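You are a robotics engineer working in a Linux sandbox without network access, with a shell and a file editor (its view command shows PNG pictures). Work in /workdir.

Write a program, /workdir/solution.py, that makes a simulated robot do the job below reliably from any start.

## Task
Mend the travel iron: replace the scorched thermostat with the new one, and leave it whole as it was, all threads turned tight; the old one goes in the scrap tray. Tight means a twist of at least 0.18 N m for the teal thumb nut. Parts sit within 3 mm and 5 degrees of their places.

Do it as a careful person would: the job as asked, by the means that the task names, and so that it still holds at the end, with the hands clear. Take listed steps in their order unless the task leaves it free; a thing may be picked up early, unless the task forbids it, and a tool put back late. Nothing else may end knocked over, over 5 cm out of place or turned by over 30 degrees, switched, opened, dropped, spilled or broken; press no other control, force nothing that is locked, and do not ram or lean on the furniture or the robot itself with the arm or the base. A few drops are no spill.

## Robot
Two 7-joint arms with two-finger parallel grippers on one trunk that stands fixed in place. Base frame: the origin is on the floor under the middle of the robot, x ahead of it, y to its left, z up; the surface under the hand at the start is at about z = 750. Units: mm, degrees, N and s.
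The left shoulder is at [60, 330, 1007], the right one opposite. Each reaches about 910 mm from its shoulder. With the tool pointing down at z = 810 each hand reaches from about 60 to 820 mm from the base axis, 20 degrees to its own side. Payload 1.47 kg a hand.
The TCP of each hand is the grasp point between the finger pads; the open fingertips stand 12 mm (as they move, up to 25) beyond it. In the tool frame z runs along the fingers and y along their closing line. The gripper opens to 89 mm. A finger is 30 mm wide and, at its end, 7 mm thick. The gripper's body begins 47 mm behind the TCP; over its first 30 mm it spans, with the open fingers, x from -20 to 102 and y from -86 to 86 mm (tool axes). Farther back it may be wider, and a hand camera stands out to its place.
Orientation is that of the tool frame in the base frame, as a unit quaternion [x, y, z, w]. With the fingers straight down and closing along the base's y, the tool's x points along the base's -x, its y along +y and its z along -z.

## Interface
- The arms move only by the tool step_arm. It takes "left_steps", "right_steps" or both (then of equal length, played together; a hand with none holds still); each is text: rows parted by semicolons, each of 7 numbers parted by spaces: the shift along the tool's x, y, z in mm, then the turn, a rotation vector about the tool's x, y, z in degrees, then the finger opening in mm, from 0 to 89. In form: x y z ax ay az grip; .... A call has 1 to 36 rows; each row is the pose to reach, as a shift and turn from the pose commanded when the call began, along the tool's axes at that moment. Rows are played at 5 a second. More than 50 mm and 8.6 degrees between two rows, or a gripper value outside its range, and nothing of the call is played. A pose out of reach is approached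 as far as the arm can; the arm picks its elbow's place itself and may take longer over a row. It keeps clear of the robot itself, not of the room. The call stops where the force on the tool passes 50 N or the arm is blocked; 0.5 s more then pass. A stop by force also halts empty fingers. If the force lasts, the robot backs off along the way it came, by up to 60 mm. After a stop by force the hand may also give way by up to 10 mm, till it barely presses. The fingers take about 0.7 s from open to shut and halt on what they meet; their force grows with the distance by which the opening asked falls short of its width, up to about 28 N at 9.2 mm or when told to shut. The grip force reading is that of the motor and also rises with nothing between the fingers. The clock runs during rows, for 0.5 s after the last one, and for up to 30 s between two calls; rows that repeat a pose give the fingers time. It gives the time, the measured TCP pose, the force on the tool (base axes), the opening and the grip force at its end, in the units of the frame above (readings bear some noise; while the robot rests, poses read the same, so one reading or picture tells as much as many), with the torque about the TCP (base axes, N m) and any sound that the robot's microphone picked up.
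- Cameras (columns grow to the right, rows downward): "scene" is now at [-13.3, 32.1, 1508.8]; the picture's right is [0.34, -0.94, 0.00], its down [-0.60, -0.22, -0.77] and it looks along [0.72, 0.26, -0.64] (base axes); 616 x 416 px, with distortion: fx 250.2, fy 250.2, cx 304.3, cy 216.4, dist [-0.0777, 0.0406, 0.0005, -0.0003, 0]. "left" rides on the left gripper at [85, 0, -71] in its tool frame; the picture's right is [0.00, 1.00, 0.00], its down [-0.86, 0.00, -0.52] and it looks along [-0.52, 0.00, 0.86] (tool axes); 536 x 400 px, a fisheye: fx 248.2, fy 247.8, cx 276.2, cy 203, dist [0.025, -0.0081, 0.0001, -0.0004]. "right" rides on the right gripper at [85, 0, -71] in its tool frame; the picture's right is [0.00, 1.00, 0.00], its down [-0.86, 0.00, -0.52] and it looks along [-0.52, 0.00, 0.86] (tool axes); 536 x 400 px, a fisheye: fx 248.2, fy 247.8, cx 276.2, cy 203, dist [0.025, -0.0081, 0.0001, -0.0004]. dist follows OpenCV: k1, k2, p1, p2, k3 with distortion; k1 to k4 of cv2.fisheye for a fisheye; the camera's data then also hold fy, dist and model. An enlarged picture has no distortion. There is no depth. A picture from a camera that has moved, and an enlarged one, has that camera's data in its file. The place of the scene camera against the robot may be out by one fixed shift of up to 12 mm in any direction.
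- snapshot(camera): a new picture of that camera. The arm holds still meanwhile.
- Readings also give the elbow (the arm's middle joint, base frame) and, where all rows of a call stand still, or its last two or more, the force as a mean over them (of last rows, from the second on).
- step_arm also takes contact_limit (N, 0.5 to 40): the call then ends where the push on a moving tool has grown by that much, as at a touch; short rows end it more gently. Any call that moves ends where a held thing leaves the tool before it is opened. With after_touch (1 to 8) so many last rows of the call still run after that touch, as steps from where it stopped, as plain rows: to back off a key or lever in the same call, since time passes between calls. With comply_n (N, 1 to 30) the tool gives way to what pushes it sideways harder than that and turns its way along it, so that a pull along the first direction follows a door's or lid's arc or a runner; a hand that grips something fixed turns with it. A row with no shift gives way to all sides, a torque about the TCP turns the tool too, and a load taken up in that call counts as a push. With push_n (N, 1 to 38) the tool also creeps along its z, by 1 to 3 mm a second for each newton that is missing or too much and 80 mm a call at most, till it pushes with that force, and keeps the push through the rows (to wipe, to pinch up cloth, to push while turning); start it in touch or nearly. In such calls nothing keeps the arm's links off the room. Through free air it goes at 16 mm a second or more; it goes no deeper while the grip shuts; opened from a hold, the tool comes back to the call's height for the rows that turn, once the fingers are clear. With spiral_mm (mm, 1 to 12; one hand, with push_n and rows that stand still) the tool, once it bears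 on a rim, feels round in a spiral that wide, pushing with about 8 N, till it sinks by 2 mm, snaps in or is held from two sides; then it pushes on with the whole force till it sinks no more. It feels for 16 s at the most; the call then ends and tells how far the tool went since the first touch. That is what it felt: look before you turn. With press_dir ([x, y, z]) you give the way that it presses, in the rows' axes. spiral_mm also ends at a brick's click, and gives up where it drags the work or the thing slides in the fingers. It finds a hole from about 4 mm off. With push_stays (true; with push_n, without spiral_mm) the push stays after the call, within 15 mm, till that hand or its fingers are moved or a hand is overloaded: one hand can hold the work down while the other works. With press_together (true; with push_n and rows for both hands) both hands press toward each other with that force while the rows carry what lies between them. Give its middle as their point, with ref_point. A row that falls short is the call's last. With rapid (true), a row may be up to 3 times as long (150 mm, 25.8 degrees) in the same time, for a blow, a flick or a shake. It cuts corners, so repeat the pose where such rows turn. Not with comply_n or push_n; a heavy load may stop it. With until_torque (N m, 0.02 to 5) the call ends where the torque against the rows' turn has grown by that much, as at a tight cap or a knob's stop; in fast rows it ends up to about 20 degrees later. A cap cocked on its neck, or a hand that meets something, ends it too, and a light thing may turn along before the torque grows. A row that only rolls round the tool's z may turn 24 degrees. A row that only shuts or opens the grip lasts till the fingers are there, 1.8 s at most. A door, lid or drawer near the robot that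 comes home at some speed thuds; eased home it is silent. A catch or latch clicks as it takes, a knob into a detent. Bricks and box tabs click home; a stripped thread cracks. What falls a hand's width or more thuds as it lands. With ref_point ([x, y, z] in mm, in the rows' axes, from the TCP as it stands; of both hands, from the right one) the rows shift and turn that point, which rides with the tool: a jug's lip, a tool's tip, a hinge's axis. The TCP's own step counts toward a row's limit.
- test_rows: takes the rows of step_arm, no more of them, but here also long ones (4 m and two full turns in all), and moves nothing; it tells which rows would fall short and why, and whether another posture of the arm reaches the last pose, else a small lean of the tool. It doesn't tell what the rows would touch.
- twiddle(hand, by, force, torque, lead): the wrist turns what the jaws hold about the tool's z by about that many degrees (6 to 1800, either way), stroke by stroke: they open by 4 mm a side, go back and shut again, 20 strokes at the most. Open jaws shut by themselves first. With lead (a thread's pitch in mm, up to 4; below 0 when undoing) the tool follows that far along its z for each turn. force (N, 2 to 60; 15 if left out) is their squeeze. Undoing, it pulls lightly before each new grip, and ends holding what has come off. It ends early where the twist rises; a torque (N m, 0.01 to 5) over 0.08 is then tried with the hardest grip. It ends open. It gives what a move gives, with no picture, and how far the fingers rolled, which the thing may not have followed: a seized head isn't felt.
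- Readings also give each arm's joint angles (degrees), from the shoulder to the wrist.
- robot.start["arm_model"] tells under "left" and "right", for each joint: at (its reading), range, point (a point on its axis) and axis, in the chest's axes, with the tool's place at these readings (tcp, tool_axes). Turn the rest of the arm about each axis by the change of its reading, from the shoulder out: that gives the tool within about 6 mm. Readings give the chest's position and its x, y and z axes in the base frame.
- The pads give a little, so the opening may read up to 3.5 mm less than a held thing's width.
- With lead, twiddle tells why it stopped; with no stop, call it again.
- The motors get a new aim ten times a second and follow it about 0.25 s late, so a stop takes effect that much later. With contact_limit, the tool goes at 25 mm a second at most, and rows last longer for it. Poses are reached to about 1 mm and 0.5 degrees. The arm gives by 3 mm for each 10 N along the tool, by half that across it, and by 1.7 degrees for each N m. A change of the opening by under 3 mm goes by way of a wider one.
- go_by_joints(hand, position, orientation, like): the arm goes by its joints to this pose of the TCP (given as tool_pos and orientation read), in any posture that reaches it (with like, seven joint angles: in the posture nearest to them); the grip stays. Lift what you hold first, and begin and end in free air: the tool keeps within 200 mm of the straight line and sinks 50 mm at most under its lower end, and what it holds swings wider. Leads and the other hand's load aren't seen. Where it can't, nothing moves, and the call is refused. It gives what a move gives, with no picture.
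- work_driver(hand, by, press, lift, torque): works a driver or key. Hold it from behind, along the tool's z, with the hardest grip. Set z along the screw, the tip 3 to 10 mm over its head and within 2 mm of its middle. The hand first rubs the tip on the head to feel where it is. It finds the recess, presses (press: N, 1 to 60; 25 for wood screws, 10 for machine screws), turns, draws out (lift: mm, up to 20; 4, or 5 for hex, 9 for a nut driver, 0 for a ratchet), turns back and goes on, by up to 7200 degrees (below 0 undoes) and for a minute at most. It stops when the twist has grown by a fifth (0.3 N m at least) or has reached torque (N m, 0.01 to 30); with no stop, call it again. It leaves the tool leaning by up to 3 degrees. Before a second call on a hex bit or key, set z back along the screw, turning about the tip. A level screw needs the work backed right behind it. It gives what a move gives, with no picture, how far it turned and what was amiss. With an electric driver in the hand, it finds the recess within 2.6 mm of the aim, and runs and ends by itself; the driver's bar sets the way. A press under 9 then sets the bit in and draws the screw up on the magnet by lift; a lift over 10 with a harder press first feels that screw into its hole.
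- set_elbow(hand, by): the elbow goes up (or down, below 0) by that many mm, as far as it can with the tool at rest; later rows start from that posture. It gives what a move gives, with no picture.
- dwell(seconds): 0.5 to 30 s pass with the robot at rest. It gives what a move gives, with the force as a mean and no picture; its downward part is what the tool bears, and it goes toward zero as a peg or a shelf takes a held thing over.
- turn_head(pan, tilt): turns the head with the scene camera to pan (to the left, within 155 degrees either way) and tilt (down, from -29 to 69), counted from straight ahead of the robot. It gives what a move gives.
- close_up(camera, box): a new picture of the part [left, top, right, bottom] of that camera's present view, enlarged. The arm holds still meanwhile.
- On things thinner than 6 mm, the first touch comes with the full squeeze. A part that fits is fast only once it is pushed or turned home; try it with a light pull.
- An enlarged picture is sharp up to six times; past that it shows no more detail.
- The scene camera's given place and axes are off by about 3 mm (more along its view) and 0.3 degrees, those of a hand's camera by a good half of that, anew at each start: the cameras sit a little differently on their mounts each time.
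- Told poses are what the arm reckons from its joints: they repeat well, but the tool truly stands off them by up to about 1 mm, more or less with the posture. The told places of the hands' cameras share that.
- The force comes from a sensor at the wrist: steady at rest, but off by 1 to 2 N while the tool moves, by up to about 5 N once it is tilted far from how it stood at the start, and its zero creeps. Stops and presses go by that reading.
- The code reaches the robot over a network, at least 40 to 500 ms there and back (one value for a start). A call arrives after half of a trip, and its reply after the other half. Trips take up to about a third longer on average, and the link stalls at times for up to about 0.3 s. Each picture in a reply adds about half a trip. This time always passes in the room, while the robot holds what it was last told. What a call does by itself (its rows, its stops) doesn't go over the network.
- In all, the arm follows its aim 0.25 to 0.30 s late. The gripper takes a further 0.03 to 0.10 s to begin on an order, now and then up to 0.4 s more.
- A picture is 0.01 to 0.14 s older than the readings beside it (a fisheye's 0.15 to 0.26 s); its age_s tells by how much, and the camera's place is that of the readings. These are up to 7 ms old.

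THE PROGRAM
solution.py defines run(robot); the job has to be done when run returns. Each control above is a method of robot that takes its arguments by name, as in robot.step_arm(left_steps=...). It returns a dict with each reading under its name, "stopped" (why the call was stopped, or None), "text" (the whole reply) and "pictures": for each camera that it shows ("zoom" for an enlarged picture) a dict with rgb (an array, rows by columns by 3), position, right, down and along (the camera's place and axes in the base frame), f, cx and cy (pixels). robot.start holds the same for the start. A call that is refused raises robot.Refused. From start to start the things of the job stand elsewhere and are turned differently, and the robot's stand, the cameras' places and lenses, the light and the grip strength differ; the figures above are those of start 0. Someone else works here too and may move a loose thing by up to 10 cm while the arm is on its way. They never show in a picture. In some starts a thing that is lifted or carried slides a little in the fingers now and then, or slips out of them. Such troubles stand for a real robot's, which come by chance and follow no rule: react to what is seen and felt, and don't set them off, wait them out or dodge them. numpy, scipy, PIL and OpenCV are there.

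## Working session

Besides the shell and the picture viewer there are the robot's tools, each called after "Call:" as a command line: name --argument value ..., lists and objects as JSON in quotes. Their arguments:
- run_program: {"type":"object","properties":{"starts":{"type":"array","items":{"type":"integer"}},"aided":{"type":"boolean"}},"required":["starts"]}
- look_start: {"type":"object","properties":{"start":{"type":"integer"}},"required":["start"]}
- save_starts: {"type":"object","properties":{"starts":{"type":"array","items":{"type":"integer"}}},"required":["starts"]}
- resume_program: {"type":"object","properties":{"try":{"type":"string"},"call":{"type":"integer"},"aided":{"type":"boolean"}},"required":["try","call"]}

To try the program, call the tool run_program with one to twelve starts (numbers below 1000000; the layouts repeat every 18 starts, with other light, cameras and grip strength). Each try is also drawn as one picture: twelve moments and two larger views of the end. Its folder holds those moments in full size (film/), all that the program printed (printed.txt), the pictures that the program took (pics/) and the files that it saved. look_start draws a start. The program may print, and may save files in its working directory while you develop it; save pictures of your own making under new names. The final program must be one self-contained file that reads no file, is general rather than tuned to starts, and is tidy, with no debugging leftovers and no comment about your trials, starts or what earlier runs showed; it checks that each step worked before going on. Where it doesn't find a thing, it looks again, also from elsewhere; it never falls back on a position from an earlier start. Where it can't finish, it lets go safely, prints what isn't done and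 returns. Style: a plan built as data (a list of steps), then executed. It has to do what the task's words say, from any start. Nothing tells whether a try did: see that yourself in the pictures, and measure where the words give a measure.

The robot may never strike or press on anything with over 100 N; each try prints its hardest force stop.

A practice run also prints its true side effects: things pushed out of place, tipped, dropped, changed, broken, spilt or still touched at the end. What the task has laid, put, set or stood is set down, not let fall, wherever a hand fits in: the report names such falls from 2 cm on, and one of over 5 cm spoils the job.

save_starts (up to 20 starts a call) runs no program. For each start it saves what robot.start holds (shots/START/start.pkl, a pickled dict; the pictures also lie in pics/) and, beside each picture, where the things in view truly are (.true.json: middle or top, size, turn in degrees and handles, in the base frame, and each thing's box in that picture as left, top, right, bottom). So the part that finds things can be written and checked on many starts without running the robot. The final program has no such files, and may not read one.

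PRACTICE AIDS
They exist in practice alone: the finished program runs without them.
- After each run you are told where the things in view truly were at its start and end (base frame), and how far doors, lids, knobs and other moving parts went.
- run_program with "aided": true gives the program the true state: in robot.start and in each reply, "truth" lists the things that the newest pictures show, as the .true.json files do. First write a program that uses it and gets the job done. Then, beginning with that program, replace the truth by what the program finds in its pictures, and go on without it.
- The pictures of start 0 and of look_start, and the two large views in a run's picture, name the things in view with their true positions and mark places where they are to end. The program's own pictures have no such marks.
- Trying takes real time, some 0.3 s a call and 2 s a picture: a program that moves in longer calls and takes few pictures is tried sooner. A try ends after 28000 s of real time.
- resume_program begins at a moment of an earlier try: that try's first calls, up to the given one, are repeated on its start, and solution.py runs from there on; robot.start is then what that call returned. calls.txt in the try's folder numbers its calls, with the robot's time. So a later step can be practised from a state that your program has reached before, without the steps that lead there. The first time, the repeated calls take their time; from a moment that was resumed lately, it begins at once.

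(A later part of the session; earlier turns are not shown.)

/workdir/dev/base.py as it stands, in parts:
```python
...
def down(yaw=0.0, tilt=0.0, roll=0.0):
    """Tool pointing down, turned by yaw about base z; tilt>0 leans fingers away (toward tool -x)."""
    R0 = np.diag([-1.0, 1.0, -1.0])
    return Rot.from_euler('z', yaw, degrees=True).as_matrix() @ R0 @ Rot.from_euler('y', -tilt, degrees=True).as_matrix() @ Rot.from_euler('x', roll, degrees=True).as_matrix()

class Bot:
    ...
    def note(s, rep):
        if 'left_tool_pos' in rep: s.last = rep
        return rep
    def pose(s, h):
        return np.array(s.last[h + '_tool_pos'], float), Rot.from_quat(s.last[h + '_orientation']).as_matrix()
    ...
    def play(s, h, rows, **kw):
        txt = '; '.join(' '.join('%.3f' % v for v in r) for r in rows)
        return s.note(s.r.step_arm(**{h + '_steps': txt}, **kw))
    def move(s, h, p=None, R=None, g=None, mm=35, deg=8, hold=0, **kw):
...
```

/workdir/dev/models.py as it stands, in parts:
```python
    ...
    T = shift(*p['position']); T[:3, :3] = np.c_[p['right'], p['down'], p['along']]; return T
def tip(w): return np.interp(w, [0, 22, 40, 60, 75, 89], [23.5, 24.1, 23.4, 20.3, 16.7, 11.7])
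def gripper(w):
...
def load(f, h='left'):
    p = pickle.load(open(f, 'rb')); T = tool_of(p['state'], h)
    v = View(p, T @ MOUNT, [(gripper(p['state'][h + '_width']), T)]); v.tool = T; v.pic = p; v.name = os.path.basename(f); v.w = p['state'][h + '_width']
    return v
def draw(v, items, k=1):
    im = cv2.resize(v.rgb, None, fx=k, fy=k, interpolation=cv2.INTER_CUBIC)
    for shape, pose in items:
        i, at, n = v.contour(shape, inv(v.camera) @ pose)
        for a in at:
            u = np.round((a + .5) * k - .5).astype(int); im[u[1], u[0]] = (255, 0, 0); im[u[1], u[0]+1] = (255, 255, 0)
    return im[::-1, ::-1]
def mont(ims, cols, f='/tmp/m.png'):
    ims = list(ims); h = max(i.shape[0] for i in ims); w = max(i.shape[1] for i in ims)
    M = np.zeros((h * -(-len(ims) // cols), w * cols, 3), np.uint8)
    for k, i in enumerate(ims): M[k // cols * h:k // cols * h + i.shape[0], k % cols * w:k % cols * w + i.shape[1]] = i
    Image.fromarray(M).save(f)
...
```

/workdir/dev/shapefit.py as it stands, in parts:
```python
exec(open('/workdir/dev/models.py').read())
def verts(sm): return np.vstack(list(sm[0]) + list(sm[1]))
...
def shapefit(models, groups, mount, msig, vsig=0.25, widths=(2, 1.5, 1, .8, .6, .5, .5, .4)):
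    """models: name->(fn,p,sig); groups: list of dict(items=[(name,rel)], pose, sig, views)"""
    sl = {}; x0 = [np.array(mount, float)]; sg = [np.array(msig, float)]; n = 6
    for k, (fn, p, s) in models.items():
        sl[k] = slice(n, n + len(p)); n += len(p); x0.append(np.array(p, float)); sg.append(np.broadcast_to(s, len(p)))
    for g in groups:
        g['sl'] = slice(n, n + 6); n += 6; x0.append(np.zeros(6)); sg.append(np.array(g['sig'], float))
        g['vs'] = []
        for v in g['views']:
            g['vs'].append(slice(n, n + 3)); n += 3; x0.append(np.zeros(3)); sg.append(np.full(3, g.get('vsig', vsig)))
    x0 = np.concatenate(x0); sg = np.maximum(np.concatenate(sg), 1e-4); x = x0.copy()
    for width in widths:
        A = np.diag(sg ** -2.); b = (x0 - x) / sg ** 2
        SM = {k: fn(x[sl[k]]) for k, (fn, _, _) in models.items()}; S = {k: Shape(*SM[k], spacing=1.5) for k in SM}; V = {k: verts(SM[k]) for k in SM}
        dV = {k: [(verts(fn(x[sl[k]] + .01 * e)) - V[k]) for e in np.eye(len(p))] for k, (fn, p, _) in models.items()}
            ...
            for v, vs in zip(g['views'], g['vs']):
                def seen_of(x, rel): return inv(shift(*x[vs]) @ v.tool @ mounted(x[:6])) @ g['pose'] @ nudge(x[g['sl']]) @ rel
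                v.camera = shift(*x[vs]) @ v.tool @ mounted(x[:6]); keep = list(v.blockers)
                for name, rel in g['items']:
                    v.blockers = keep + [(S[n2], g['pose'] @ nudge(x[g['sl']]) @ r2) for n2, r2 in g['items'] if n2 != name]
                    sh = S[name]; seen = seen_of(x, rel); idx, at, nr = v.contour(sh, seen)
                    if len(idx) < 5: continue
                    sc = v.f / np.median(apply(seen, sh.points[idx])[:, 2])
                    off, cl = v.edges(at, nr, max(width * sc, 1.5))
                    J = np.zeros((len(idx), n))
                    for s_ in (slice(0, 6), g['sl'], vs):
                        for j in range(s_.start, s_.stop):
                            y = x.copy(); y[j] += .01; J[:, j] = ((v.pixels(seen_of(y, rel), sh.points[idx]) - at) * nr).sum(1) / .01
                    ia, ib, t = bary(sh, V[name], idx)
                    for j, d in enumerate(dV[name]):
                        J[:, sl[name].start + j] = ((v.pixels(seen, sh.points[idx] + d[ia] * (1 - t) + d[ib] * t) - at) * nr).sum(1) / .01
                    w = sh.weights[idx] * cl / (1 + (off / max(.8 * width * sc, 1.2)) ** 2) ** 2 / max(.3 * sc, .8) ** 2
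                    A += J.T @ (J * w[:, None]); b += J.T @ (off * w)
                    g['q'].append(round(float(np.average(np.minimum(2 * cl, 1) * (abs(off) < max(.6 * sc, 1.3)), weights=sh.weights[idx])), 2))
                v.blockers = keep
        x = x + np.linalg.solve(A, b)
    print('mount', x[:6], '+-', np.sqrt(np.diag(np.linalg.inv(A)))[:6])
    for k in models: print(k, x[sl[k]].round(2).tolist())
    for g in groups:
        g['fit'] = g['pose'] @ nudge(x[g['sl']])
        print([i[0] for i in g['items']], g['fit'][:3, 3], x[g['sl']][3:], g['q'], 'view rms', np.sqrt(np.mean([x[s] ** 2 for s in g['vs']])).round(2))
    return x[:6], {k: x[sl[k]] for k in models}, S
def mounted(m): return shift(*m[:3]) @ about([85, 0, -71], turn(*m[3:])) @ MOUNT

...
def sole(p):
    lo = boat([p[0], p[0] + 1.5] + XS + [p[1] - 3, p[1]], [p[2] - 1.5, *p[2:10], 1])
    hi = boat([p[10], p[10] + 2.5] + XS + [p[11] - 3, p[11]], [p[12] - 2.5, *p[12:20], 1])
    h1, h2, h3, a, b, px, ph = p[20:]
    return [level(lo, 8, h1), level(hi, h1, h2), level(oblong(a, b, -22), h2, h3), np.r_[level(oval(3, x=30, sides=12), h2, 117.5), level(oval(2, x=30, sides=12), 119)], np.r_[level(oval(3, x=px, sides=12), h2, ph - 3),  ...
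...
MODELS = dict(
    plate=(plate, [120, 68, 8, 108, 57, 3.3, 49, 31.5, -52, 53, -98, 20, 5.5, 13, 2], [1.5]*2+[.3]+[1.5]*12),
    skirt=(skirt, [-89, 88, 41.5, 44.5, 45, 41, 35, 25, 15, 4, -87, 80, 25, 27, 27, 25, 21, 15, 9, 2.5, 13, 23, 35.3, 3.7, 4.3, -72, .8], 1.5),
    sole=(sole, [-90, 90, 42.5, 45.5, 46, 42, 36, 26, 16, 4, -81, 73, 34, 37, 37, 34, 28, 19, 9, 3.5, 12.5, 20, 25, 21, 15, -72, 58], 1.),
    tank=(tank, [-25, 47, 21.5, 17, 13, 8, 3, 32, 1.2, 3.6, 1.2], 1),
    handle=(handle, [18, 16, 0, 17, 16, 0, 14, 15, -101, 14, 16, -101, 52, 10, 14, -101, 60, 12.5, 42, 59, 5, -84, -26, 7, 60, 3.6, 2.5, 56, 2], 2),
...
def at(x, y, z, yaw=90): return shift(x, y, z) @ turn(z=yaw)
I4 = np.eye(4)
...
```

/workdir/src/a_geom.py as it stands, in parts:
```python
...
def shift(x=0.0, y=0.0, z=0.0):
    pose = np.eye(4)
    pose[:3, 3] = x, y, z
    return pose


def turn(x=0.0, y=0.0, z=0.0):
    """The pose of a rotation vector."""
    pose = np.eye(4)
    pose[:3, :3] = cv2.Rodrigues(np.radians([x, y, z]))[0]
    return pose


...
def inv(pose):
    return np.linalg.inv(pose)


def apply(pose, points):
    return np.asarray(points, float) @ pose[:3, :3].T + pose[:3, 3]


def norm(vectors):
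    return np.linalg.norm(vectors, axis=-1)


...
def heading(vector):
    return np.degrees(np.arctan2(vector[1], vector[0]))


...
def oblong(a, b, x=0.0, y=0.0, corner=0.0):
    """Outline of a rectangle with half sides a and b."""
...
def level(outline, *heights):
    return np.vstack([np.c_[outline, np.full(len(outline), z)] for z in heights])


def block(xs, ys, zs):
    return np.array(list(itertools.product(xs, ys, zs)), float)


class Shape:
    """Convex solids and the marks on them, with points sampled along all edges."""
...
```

Call:
run_program --starts '[13]' --aided true

```text
start 13: the program ran to its end; ended at 96 s after 34 calls; force stops 0; side effects: none; picture: runs/008_start13/film.png
truly, at the start (base frame, mm): new thermostat middle [518.0, -227.0, 770.0], turned 135.0 degrees; teal iron skirt middle [693.0, 52.0, 780.0], turned -90.0 degrees; grey heat wheel middle [693.0, 30.0, 805.0], turned -90.0 degrees; blue water tank middle [693.0, 93.0, 814.0], turned -90.0 degrees; white iron handle middle [693.0, 33.0, 828.0], turned -90.0 degrees; teal thumb nut middle [693.0, 82.0, 867.0], turned -90.0 degrees; scrap tray top [559.0, -22.0, 754.0], turned 50.0 degrees; scrap tray middle [559.0, -22.0, 762.0], turned 50.0 degrees; iron soleplate middle [693.0, 52.0, 813.0], turned -90.0 degrees
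truly, at the end (base frame, mm): new thermostat middle [518.0, -227.0, 770.0], turned 135.0 degrees; teal iron skirt middle [693.0, 52.0, 780.0], turned -90.0 degrees; grey heat wheel middle [693.0, 30.0, 805.0], turned -90.0 degrees; blue water tank middle [693.0, 93.0, 814.0], turned -90.0 degrees; white iron handle middle [693.0, 33.0, 828.0], turned -90.0 degrees; teal thumb nut middle [693.0, 82.0, 867.0], turned -90.0 degrees; scrap tray top [559.0, -22.0, 754.0], turned 50.0 degrees
.7, 1.0, 146.7, 0.5, 55.8, -102.5] [-3.1, 314.0, 1298.0]
[390, 400, 800] 32.3 [390.1, 399.8, 799.7] [-12.4, -5.9, 0.5, 155.8, 0.0, 30.0, -102.0] [82.1, 333.9, 1303.8]
[390, 400, 925] 34.0 [389.9, 400.2, 924.5] [-14.2, -23.2, 2.1, 146.9, 0.9, 56.2, -102.9] [-4.9, 312.1, 1296.9]
[543, 30, 925] 38.0 [544.7, 30.9, 926.4] [10.7, 22.7, 24.8, 96.3, -10.4, 63.3, -51.6] [209.9, 279.0, 1259.0]
[500, 620, 925] 42.3 [497.8, 620.7, 924.4] [-29.9, 12.9, -4.0, 108.1, 1.1, 59.2, -124.1] [158.9, 391.0, 1281.1]
[693, 30, 925] 46.9 [693.2, 29.8, 924.7] [21.0, 60.3, 14.5, 32.6, -12.5, 88.1, -61.0] [315.9, 217.0, 1108.0]
[320, 480, 1090] 51.3 [321.5, 481.9, 1089.3] [-16.3, -34.6, -9.8, 127.4, -5.3, 86.9, -114.3] [-61.9, 304.1, 1277.0]
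 54.5 [540.2, -331.0, 980.5] [56.0, 2.7, -56.9, 113.0, 2.0, 65.4, -91.4] [120.2, -319.0, 1297.9]
joints 56.7 [559.7, -329.7, 980.3] [-0.5, 5.3, 0.5, 108.4, 0.0, 66.3, -90.0] [139.1, -330.0, 1293.8]
[693, 110, 925] 59.1 [693.1, -110.8, 924.7] [15.6, 44.9, 6.3, 59.0, -4.7, 76.5, -68.8] [292.9, -259.1, 1178.0]
[693, 110, 925] 60.2 [692.9, -109.4, 925.6] [15.7, 44.9, 6.4, 58.9, -4.6, 76.5, -68.8] [292.9, -259.1, 1178.0]
[693, 110, 925] 61.2 [694.0, -109.7, 924.6] [15.7, 44.5, 6.3, 59.8, -4.8, 75.5, -68.7] [291.9, -259.0, 1178.9]
[743, 180, 925] 62.6 [742.3, -180.1, 925.2] [10.2, 57.1, 5.7, 37.7, -4.3, 85.2, -76.3] [328.9, -276.0, 1122.0]
[560, 330, 925] 65.7 [559.9, -329.8, 925.4] [-4.0, 8.1, 4.3, 114.3, -1.0, 57.7, -89.1] [153.1, -333.0, 1289.9]
[400, 200, 925] 67.8 [400.3, -199.8, 925.4] [6.3, -18.0, 13.9, 141.9, 5.3, 55.7, -73.3] [17.1, -322.0, 1301.1]
[693, 110, 925] 71.2 [692.2, -110.5, 926.2] [12.0, 45.0, 12.7, 59.3, -9.0, 76.6, -66.8] [296.1, -267.9, 1178.0]
[390, 400, 925] 75.2 [391.5, -400.9, 925.4] [-11.6, -22.8, -0.3, 146.4, -0.5, 56.3, -101.9] [-4.1, -317.1, 1296.8]
[390, 400, 800] 76.8 [390.5, -400.9, 799.7] [-10.8, -5.7, -1.4, 155.6, 0.1, 30.2, -102.1] [81.8, -335.9, 1304.0]
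[390, 400, 925] 78.5 [389.0, -399.0, 924.9] [-10.2, -23.4, -1.4, 147.1, -1.0, 56.3, -101.3] [-7.0, -319.0, 1296.9]
[543, 110, 925] 81.3 [544.1, -110.6, 926.6] [7.7, 14.5, 18.3, 106.4, -5.2, 60.1, -62.0] [178.1, -297.0, 1278.1]
[500, 620, 925] 85.9 [497.9, -619.1, 922.4] [-26.0, 12.9, -8.1, 108.6, 2.4, 58.7, -124.8] [161.0, -388.0, 1281.1]
[693, 110, 925] 90.7 [693.1, -111.1, 925.7] [12.6, 44.6, 11.5, 59.9, -8.4, 75.9, -67.0] [294.1, -267.1, 1179.0]
[320, 480, 1090] 95.6 [321.1, -479.7, 1090.5] [-13.4, -35.0, -11.3, 127.2, -6.6, 87.4, -112.4] [-64.9, -311.0, 1277.0]
```

```bash
cd /workdir; head -16 runs/008_start13/printed.txt | sed 's/ q \[.* g / /' | cut -c1-260
```

```text
 9.3 [539.6, 331.4, 979.7] [74.6, 6.4, -77.3, 112.9, 6.8, 65.9, -95.6] [121.0, 301.0, 1296.9]
joints 12.7 [560.3, 330.0, 979.9] [-0.1, 5.4, 0.2, 108.3, -0.1, 66.3, -89.9] [139.9, 330.0, 1294.0]
[693, 82, 925] 15.3 [692.5, 81.6, 926.4] [18.1, 48.2, 6.7, 53.2, -5.2, 78.9, -66.4] [298.9, 245.0, 1164.1]
[693, 30, 925] 16.5 [693.2, 31.1, 925.2] [22.9, 58.2, 6.8, 35.8, -5.5, 86.0, -62.9] [311.8, 217.0, 1117.1]
[693, 30, 935] 17.6 [692.8, 29.2, 933.5] [23.9, 62.6, 6.4, 26.3, -5.7, 91.4, -63.2] [316.9, 208.9, 1095.9]
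[743, 180, 925] 19.4 [744.1, 179.5, 925.1] [10.4, 59.3, 6.3, 33.8, -5.5, 87.2, -76.4] [333.1, 274.0, 1112.1]
[560, 330, 925] 21.8 [559.3, 329.8, 924.8] [-5.4, 7.9, 5.5, 114.6, -0.3, 57.4, -89.7] [152.0, 334.1, 1290.1]
[400, 200, 925] 23.8 [399.7, 200.4, 925.4] [5.0, -18.1, 15.2, 141.8, 5.5, 56.0, -73.5] [16.0, 319.9, 1301.1]
[693, 30, 925] 26.7 [692.8, 29.9, 924.9] [21.1, 60.7, 14.6, 31.8, -12.6, 88.6, -61.2] [317.0, 217.0, 1106.0]
[390, 400, 925] 30.5 [392.0, 400.8, 924.0] [-13.1, -22.7, 1.0, 146.7, 0.5, 55.8, -102.5] [-3.1, 314.0, 1298.0]
[390, 400, 800] 32.3 [390.1, 399.8, 799.7] [-12.4, -5.9, 0.5, 155.8, 0.0, 30.0, -102.0] [82.1, 333.9, 1303.8]
[390, 400, 925] 34.0 [389.9, 400.2, 924.5] [-14.2, -23.2, 2.1, 146.9, 0.9, 56.2, -102.9] [-4.9, 312.1, 1296.9]
[543, 30, 925] 38.0 [544.7, 30.9, 926.4] [10.7, 22.7, 24.8, 96.3, -10.4, 63.3, -51.6] [209.9, 279.0, 1259.0]
[500, 620, 925] 42.3 [497.8, 620.7, 924.4] [-29.9, 12.9, -4.0, 108.1, 1.1, 59.2, -124.1] [158.9, 391.0, 1281.1]
[693, 30, 925] 46.9 [693.2, 29.8, 924.7] [21.0, 60.3, 14.5, 32.6, -12.5, 88.1, -61.0] [315.9, 217.0, 1108.0]
[320, 480, 1090] 51.3 [321.5, 481.9, 1089.3] [-16.3, -34.6, -9.8, 127.4, -5.3, 86.9, -114.3] [-61.9, 304.1, 1277.0]
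```

```bash
cd /workdir
cat > dev/e7.py <<'EOF'

def run(robot):
    b = Bot(robot); h = L = 'left'
    R = down(90)
    b.move(h, [540, 330, 980], R)
    b.note(robot.go_by_joints(hand=h, position=[560, 330, 980], orientation=list(Rot.from_matrix(R).as_quat()), like=[0, 15, 0, 110, 0, 55, -82]))
    cmd = np.array([560, 330, 980.])
    def err(t):
        p, Rm = b.pose(h); print(t, (p - cmd).round(1), Rot.from_matrix(Rm @ R.T).as_rotvec(degrees=True).round(2), b.last['left_wrist_force'], end=' | ')
    def go(p, mm=35, **kw):
        nonlocal cmd
        d = R.T @ (np.array(p, float) - cmd); n = max(1, int(np.ceil(np.linalg.norm(d) / mm)))
        b.play(h, [list(d * k / n) + [0, 0, 0, 30] for k in range(1, n + 1)], **kw); cmd = np.array(p, float)
    err('start')
    for p in ([640, 180, 930], [500, 450, 900], [700, 300, 900], [500, 400, 800]):
        go(p); print(); err(p)
        for k in range(2): go(p); err('again')
        go(cmd + [.5, 0, 0]); err('+.5x'); go(cmd + [0, .5, 0]); err('+.5y'); go(cmd + [0, 0, -10], mm=2, contact_limit=3); err('down')
    for mm, lim in ((1, 2), (3, 2), (5, 3), (2, 8)):
        print(); go(cmd - [0, 0, 25], mm=mm, contact_limit=lim); print(b.last['stopped'], b.last['left_tool_pos']); cmd[2] = b.pose(h)[0][2]; err('touch')
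        go(cmd); err('again')
        go(cmd + [0, 0, 15]); err('up'); go(cmd); err('again')
EOF
cat dev/base.py dev/e7.py > solution.py
cat > dev/fit2.py <<'EOF'
__name__ = 'x'
exec(open('/workdir/dev/shapefit.py').read())
m0, P, F = pickle.load(open('/workdir/dev/fit0.pkl', 'rb'))
M = {k: [fn, np.array(P[k]), np.array(np.broadcast_to(s, len(p)), float)] for k, (fn, p, s) in MODELS.items()}
def fix(k, i, v, s=0.001): M[k][1][i] = v; M[k][2][i] = s
M['skirt'][1][10:20] += [-1, 1.5, 2, 2, 2, 2, 2, 2, 1.5, .5]; fix('skirt', 22, 35.3, .1); fix('skirt', 26, 1.0, .1)
fix('thermo', 5, 11, .3); fix('thermo', 6, 3, .3)
fix('handle', 19, 59.9); fix('handle', 24, 61, .5); fix('handle', 16, 60, .05)
fix('plate', 2, 7.7, .02); fix('sole', 21, 20, .02); fix('sole', 22, 25, .1); fix('sole', 23, 21, .1); fix('sole', 24, 15, .1); fix('sole', 25, -72)
R5, R6 = '/workdir/runs/005_start0/', '/workdir/runs/006_start0/'
L = lambda *pats: [load(f) for p in pats for f in sorted(glob.glob(p + '.pkl'))]
flat = [2, 2, .2, .03, .03, 2]
def fl(T): return at(*T[:2, 3], 750, heading(T[:3, 0]))
G = [dict(items=[('plate', I4), ('sole', I4)], pose=fl(F[0]), sig=flat, views=L(R6 + 'iron_bare?', R6 + 'pocket?')),
     dict(items=[('skirt', I4)], pose=fl(F[1]), sig=flat, views=L(R6 + 'skirt?', R6 + 'put_skirt')),
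     dict(items=[('tank', I4)], pose=fl(F[2]), sig=flat, views=L(R6 + 'tank?', R5 + 'put_tank')),
     dict(items=[('handle', I4)], pose=F[3], sig=[2, 2, 2, .1, 1, 2], views=L(R6 + 'handle?', R5 + 'put_handle')),
     dict(items=[('wheel', I4)], pose=fl(F[4]), sig=flat, views=L(R6 + 'wheel?', R5 + 'put_wheel')),
     dict(items=[('nut', I4)], pose=fl(F[5]), sig=flat, views=L(R6 + 'nut?', R5 + 'put_nut')),
     dict(items=[('thermo', I4)], pose=fl(F[6]), sig=flat, views=L(R6 + 'scorched?', R6 + 'put_scorched')),
     dict(items=[('plate', I4), ('skirt', shift(z=13))], pose=fl(F[0]), sig=flat, views=L(R5 + 'iron_skirt?'))]
m, P, S = shapefit(M, G, np.zeros(6), [1.5] * 3 + [.5] * 3, vsig=.4, widths=(1.5, 1.2, 1, .8, .6, .5, .5, .4))
pickle.dump((m, P, [g['fit'] for g in G]), open('/workdir/dev/fit1.pkl', 'wb'))
vs = [load('/workdir/runs/007_start5/fing_left%d.pkl' % g) for g in (89, 50, 20)]
ims = [((v.rgb / 255.) ** .5 * 255).astype(np.uint8)[::-1, ::-1] for v in vs]
mont([draw(g['views'][k], [(S[n], g['fit'] @ r) for n, r in g['items']]) for g, k in [(G[7], 2), (G[1], 2), (G[3], 2)]] + ims, 3)
EOF
python3 dev/fit2.py
```

```text
mount [ 1.52  0.39 -1.71 -0.09 -0.36  0.23] +- [0.1  0.1  0.16 0.01 0.02 0.02]
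plate [119.43, 68.34, 7.65, 108.41, 57.56, 3.82, 51.22, 32.57, -50.91, 53.43, -96.22, 20.52, 5.79, 12.41, 3.59]
skirt [-88.83, 88.19, 40.83, 44.22, 44.65, 41.46, 35.75, 27.36, 17.93, 5.16, -87.38, 80.77, 25.11, 26.45, 26.71, 24.57, 21.03, 15.72, 8.99, 2.7, 14.71, 21.56, 35.23, 3.4, 3.93, -72.08, 0.92]
sole [-89.62, 89.48, 41.48, 44.82, 45.3, 42.23, 36.58, 28.25, 18.97, 5.13, -80.57, 73.57, 33.23, 35.53, 36.03, 32.79, 26.81, 18.24, 8.18, 3.73, 13.15, 20.01, 25.86, 21.09, 15.4, -72.0, 59.64]
tank [-24.93, 47.57, 21.92, 17.29, 13.41, 8.93, 3.45, 31.89, 2.84, 3.57, 5.48]
handle [18.1, 15.33, -0.09, 17.52, 14.79, -0.08, 14.19, 16.02, -102.2, 13.13, 15.17, -102.3, 49.23, 9.84, 12.13, -101.13, 60.0, 12.54, 43.09, 59.9, 5.9, -84.11, -25.75, 7.02, 60.49, 3.43, 2.31, 56.74, 2.34]
wheel [18.1, 14.05, 3.54]
nut [13.65, 17.16, 1.53]
thermo [17.04, 10.98, 20.44, 2.97, 39.13, 11.03, 3.11, 8.08]
['plate', 'sole'] [642.32 151.64 749.79] [ 0.24 -0.02 -0.17] [0.75, 0.98, 0.79, 0.92, 0.72, 0.81, 0.94, 0.88, 0.99, 0.96, 0.33, 0.65, 0.97, 0.81] view rms 0.4
['skirt'] [663.24 435.87 749.61] [ 0.    0.06 -0.16] [0.95, 0.86, 0.86, 0.84, 0.73, 0.88] view rms 0.63
['tank'] [494.07 410.75 750.02] [-0.01 -0.02 -0.25] [0.98, 1.0, 0.97, 1.0, 0.98, 0.87] view rms 0.54
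['handle'] [533.21 620.42 724.98] [-0.   -0.07 -0.18] [0.75, 0.98, 0.93, 0.99, 0.96, 0.91] view rms 0.34
['wheel'] [494.23 292.59 750.11] [ 0.    0.   -0.73] [1.0, 1.0, 1.0, 0.95, 0.99, 0.97] view rms 0.56
['nut'] [493.87 193.07 750.07] [0. 0. 0.] [1.0, 1.0, 0.99, 0.99, 1.0, 0.91] view rms 0.52
['thermo'] [494.39  82.08 749.86] [ 0.01 -0.01 -0.17] [0.99, 1.0, 0.99, 0.97, 1.0, 0.95] view rms 0.34
['plate', 'skirt'] [642.42 150.94 750.09] [ 0.05 -0.05 -0.13] [0.83, 0.87, 0.78, 0.82, 0.78, 0.87, 0.97, 0.9, 0.71, 0.83] view rms 0.45
```

Call:
run_program --starts '[3]' --aided true

```text
start 3: the program ran to its end; ended at 56 s after 42 calls; force stops 0; side effects: none; picture: runs/009_start3/film.png
truly, at the start (base frame, mm): new thermostat middle [657.0, -37.0, 770.0], turned 79.0 degrees; teal iron skirt middle [643.0, 152.0, 780.0], turned -90.0 degrees; grey heat wheel middle [643.0, 130.0, 805.0], turned -90.0 degrees; blue water tank middle [643.0, 193.0, 814.0], turned -90.0 degrees; white iron handle middle [643.0, 133.0, 828.0], turned -90.0 degrees; teal thumb nut middle [643.0, 182.0, 867.0], turned -90.0 degrees; scrap tray top [763.0, -100.0, 754.0], turned -90.0 degrees
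truly, at the end (base frame, mm): new thermostat middle [657.0, -37.0, 770.0], turned 79.0 degrees; teal iron skirt middle [643.0, 152.0, 780.0], turned -90.0 degrees; grey heat wheel middle [643.0, 130.0, 805.0], turned -90.0 degrees; blue water tank middle [643.0, 193.0, 814.0], turned -90.0 degrees; white iron handle middle [643.0, 133.0, 828.0], turned -90.0 degrees; teal thumb nut middle [643.0, 182.0, 867.0], turned -90.0 degrees; scrap tray top [763.0, -100.0, 754.0], turned -90.0 degrees; iron soleplate middle [643.0, 152.0, 813.0], turned -90.0 degrees
4, 0.6] | down [ 0.4 -0.5  0.2] [0.08 0.08 0.16] [0.2, -0.2, 0.5] | 
[700, 300, 900] [ 0.1 -0.6  0. ] [0.24 0.08 0.08] [0.3, -0.3, 0.4] | again [-0.1 -0.3  0.1] [ 0.16 -0.    0.08] [0.3, -0.3, 0.1] | again [-0.2 -0.3  0.1] [ 0.16 -0.    0.08] [0.4, -0.1, 0.1] | +.5x [ 0.  -0.1 -0.4] [0.08 0.08 0.08] [0.2, -0.2, 0.3] | +.5y [ 0.1 -0.6 -0.1] [ 0.16 -0.    0.08] [0.3, -0.4, 0.3] | down [ 0.2  0.3 -0.6] [0.08 0.08 0.08] [0.5, 0.0, 0.3] | 
[500, 400, 800] [-0.6  0.2 -0.1] [ 0.08 -0.08  0.  ] [0.2, 0.1, 0.4] | again [-0.3 -0.1  0. ] [ 0.16 -0.    0.08] [0.0, -0.1, 0.4] | again [-0.3 -0.1  0. ] [ 0.16 -0.    0.08] [0.2, 0.0, 0.5] | +.5x [ 0.2 -0.1  0.1] [0.08 0.08 0.16] [0.4, -0.3, 0.4] | +.5y [ 0.1 -0.6  0. ] [ 0.16 -0.    0.16] [0.3, -0.3, 0.5] | down [-0.5 -0.1 -0.4] [0.08 0.08 0.16] [0.0, 0.0, 0.6] | 
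stopped in row 17 (left hand): the force on the tool changed by as much as was asked; the commanded pose now lies on the row's line, as far along as the tool got [500.7, 400.8, 774.6]
touch [0.2 0.3 0. ] [ 0.16 -0.    0.16] [0.3, 0.0, 0.6] | again [0.2 0.3 0. ] [ 0.16 -0.    0.16] [0.3, -0.2, 0.5] | up [-0.3 -0.1  0.2] [ 0.16 -0.    0.16] [0.1, 0.0, 0.3] | again [0.3 0.1 0.1] [ 0.16 -0.    0.16] [0.1, 0.1, 0.4] | 
stopped in row 8 (left hand): the force on the tool changed by as much as was asked; the commanded pose now lies on the row's line, as far along as the tool got [500.1, 400.5, 774.8]
touch [-0.4  0.   0. ] [0.08 0.08 0.  ] [-0.1, -0.4, 1.0] | again [-0.4  0.   0. ] [ 0.16 -0.    0.  ] [0.0, -0.4, 0.9] | up [-0.1 -0.2  0. ] [ 0.16 -0.    0.  ] [0.2, -0.1, 0.4] | again [-0.3 -0.1  0.2] [ 0.16 -0.    0.16] [0.2, -0.1, 0.4] | 
stopped in row 5 (left hand): the force on the tool changed by as much as was asked; the commanded pose now lies on the row's line, as far along as the tool got [500.6, 400.6, 775.0]
touch [0.1 0.1 0. ] [0.08 0.08 0.  ] [-0.2, -0.3, 0.8] | again [0.1 0.  0. ] [ 0.16 -0.    0.  ] [0.1, -0.3, 0.8] | up [-0.4  0.  -0.5] [ 0.16 -0.    0.16] [0.3, 0.0, 0.2] | again [-0.1  0.  -0.4] [ 0.16 -0.    0.16] [0.3, 0.0, 0.0] | 
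stopped in row 12 (left hand): the force on the tool changed by as much as was asked; the commanded pose now lies on the row's line, as far along as the tool got [501.2, 400.4, 774.9]
touch [ 0.7 -0.1  0. ] [ 0.16 -0.    0.16] [0.3, -0.3, 0.4] | again [-0.6 -0.2 -0.1] [ 0.16 -0.    0.16] [0.3, -0.4, 0.5] | up [-0.3  0.  -0.4] [0.08 0.08 0.16] [0.0, -0.2, 0.4] | again [ 0.1  0.  -0.4] [ 0.16 -0.    0.  ] [0.1, -0.1, 0.5] |
```

View /tmp/m.png

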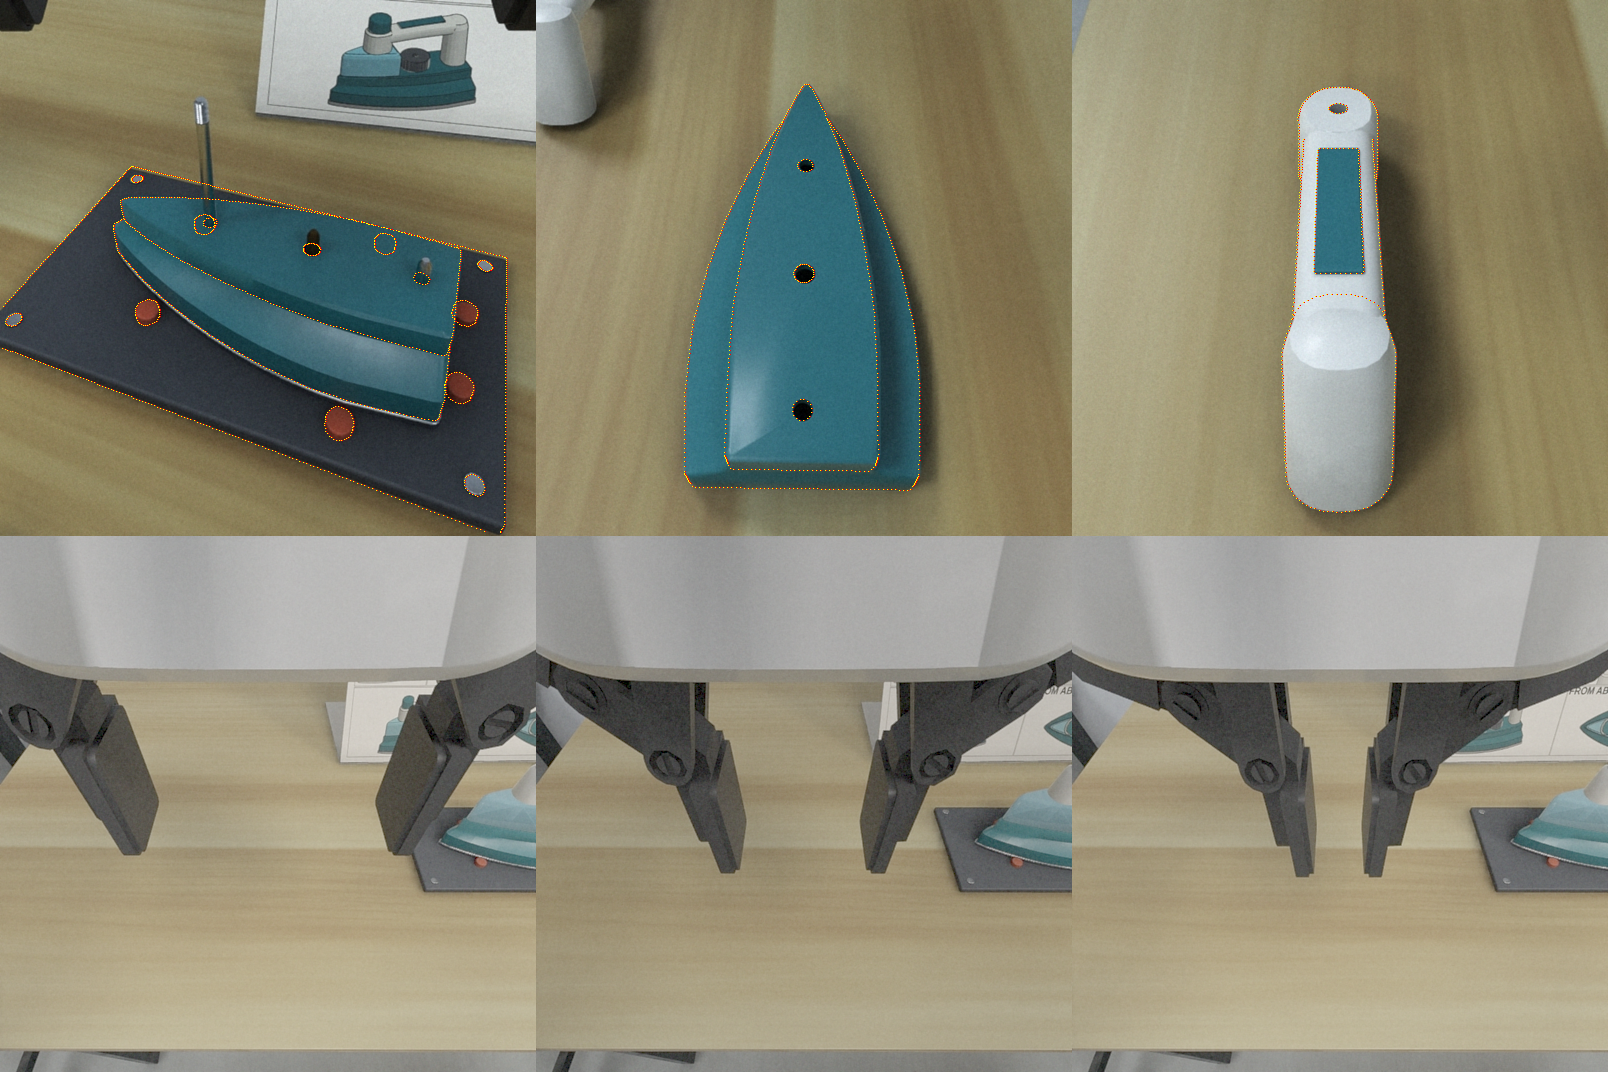

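```bash
cd /workdir && python3 - <<'EOF'
s=open('dev/shapefit.py').read()
s=s.replace("""    for g in groups:
        g['sl'] =""","""    cams = {None: slice(0, 6)}
    for g in groups:
        if g.get('cam') not in cams:
            cams[g['cam']] = slice(n, n + 6); n += 6; x0.append(np.zeros(6)); sg.append(np.array(msig, float))
        g['ms'] = cams[g.get('cam')]
        g['sl'] =""")
s=s.replace("mounted(x[:6])","mounted(x[g['ms']])").replace("for s_ in (slice(0, 6),","for s_ in (g['ms'],")
s=s.replace("    print('mount', x[:6], '+-', np.sqrt(np.diag(np.linalg.inv(A)))[:6])\n","    global CAMS; CAMS = {c: x[s_] for c, s_ in cams.items()}\n    for c, s_ in cams.items(): print('mount', c, x[s_], '+-', np.sqrt(np.diag(np.linalg.inv(A)))[s_])\n")
s=s.replace("        print([i[0] for i in g['items']]","        if not g.get('quiet'): print([i[0] for i in g['items']]")
open('dev/shapefit.py','w').write(s)
s=open('dev/models.py').read()
s=s.replace("return np.interp(w, [0, 22, 40, 60, 75, 89], [23.5, 24.1, 23.4, 20.3, 16.7, 11.7])","return np.sqrt(55 ** 2 - (w / 2 - 9) ** 2) - 30.3")
open('dev/models.py','w').write(s)
EOF
cat > dev/fit3.py <<'EOF'
__name__ = 'x'
exec(open('/workdir/dev/shapefit.py').read())
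m0, P, F = pickle.load(open('/workdir/dev/fit1.pkl', 'rb'))
def finger(p):
    a, t0, t1, z0, pa, py, pz, ba, bt, bz = p
    pad = level(oblong(pa, 15, 0, pz - 15, corner=2), py, t0)[:, [0, 2, 1]]
    return [block([-a, a], [t0, t1], [-30, z0]), pad, block([-ba, ba], [t1, bt], [-30, bz])], []
def whole(p):
    S, M = [], []
    for fn, k, T in ((skirt, 'skirt', shift(0, 0, 13)), (wheel, 'wheel', shift(-22, 0, 48)), (tank, 'tank', shift(30, 0, 48)), (handle, 'handle', shift(30, 0, 48)), (nut, 'nut', shift(30, 0, 108))):
        s, m = fn(P[k]); S += [apply(T, x) for x in s]; M += [apply(T, x) for x in m]
    return S + sole(P['sole'])[0][:1], M
M = dict(finger=(finger, [15, 2, 7, 0, 14.5, 0, -.5, 15, 10, -14], [.3, .5, .5, .3, .7, .3, .7, 1, 1, 2]), plate=(plate, P['plate'] - np.eye(15)[14], [1] * 2 + [.02] + [1] * 12), whole=(whole, [0], 1))
G = []
for st, X, Y in ((1, 743, 202), (13, 693, 52), (17, 543, 102), (5, 593, 202), (9, 693, 102), (6, 643, 102)):
    D = '/workdir/runs/007_start%d/' % st
    for h in ('left', 'right'):
        for g in (89, 50, 20):
            v = load(D + 'fing_%s%d.pkl' % (h, g), h); r = shift(0, v.w / 2, tip(v.w))
            v.blockers = [(Shape([block([-30, 30], [-70, 70], [-50, tip(v.w) - 34]), block([-16, 16], [-70, 70], [-50, tip(v.w) - 26])], spacing=50), v.tool)]
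            G.append(dict(items=[('finger', r), ('finger', turn(z=180) @ r)], pose=v.tool, sig=[0] * 6, vsig=0, views=[v], cam=(st, h), quiet=1))
    G.append(dict(items=[('plate', I4), ('whole', I4)], pose=at(X, Y, 750), sig=[2, 2, .7, .05, .05, .2], views=[load(D + 'iron%s.pkl' % k) for k in (0, 90, '90b', 180, 270)], cam=(st, 'left')))
m, P2, S = shapefit(M, G, np.zeros(6), [1.2] * 3 + [.5] * 3, vsig=.35, widths=(3, 2.5, 2, 1.5, 1.2, 1, .8, .6, .5, .5, .4))
pickle.dump((CAMS, P2), open('/workdir/dev/fit2.pkl', 'wb'))
print([g['q'][0] for g in G if g.get('quiet')])
mont([draw(g['views'][k], [(S[n], g['fit'] @ r) for n, r in g['items']], z)[a] for g, k, z, a in [(G[21], 0, 2, np.s_[250:786, :536]), (G[23], 0, 2, np.s_[250:786, 268:804]), (G[6], 1, 1, np.s_[:]), (G[13], 2, 1, np.s_[:]), (G[20], 3, 1, np.s_[:]), (G[41], 0, 1, np.s_[:])]], 3)
EOF
time python3 dev/fit3.py
```

```text
mount None [0. 0. 0. 0. 0. 0.] +- [1.2 1.2 1.2 0.5 0.5 0.5]
mount (1, 'left') [ 0.22  1.3   2.11 -0.16 -0.13  0.04] +- [0.08 0.13 0.19 0.01 0.01 0.08]
mount (1, 'right') [ 2.08 -0.22 -3.94  0.13  0.07 -0.03] +- [0.38 0.43 0.43 0.15 0.27 0.14]
mount (13, 'left') [-1.58 -1.09  2.73 -0.14 -0.05 -0.03] +- [0.08 0.12 0.19 0.01 0.01 0.08]
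mount (13, 'right') [ 2.41 -0.34 -3.39  0.13 -0.05  0.09] +- [0.37 0.4  0.43 0.14 0.26 0.14]
mount (17, 'left') [ 0.85 -0.08  0.16  0.14 -0.12 -0.09] +- [0.08 0.12 0.19 0.01 0.01 0.08]
mount (17, 'right') [ 0.42 -0.63  1.2  -0.17  0.16  0.03] +- [0.34 0.36 0.41 0.13 0.26 0.13]
mount (5, 'left') [ 1.7  -0.46  0.53 -0.1  -0.28 -0.14] +- [0.08 0.13 0.19 0.01 0.01 0.08]
mount (5, 'right') [ 0.3   0.56 -0.39 -0.09  0.1  -0.01] +- [0.35 0.38 0.41 0.14 0.26 0.13]
mount (9, 'left') [-0.13 -0.25  0.63 -0.03 -0.22 -0.09] +- [0.08 0.12 0.19 0.01 0.01 0.08]
mount (9, 'right') [ 1.35  0.47 -1.49 -0.02  0.26 -0.02] +- [0.36 0.39 0.42 0.14 0.26 0.13]
mount (6, 'left') [ 0.73 -0.54  3.52 -0.08 -0.48  0.12] +- [0.08 0.13 0.19 0.01 0.01 0.08]
mount (6, 'right') [ 0.75 -1.13  1.29 -0.09  0.29  0.18] +- [0.34 0.36 0.41 0.13 0.26 0.13]
finger [15.99, 1.7, 6.87, -1.45, 16.5, 0.08, -0.15, 13.64, 9.49, -15.78]
plate [119.56, 67.83, 7.69, 108.33, 57.25, 3.81, 50.6, 31.74, -51.54, 52.9, -96.87, 20.18, 5.69, 12.9, 3.05]
whole [0.0]
['plate', 'whole'] [743.33 201.49 749.21] [-0.06  0.02 -0.01] [0.99, 0.84, 0.97, 0.89, 0.89, 0.94, 0.89, 0.91, 0.89, 0.87] view rms 0.21
['plate', 'whole'] [693.23  52.37 748.43] [0.   0.03 0.08] [0.89, 0.83, 0.94, 0.9, 0.87, 0.94, 0.85, 0.87, 0.91, 0.86] view rms 0.24
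['plate', 'whole'] [543.44 102.78 748.92] [-0.13 -0.17 -0.03] [0.99, 0.83, 0.97, 0.91, 0.84, 0.94, 0.85, 0.89, 0.9, 0.89] view rms 0.3
['plate', 'whole'] [593.63 201.79 749.3 ] [-0.07  0.04 -0.04] [0.99, 0.82, 0.96, 0.92, 0.83, 0.93, 0.98, 0.92, 0.92, 0.9] view rms 0.24
['plate', 'whole'] [693.3  102.25 749.17] [-0.04  0.   -0.  ] [0.99, 0.84, 0.98, 0.91, 0.86, 0.93, 0.87, 0.92, 0.92, 0.88] view rms 0.16
['plate', 'whole'] [643.08 103.12 748.29] [ 0.04 -0.07  0.14] [1.0, 0.82, 0.97, 0.9, 0.89, 0.91, 0.92, 0.9, 0.93, 0.86] view rms 0.3
[0.91, 0.83, 0.89, 0.89, 0.83, 0.84, 0.78, 0.67, 0.72, 0.88, 0.73, 0.77, 0.92, 0.89, 0.88, 0.92, 0.87, 0.91, 0.9, 0.79, 0.82, 0.87, 0.73, 0.75, 0.89, 0.81, 0.82, 0.89, 0.83, 0.83, 0.88, 0.78, 0.76, 0.91, 0.79, 0.8]
real	0m29.366s
user	0m53.709s
sys	0m2.581s
```

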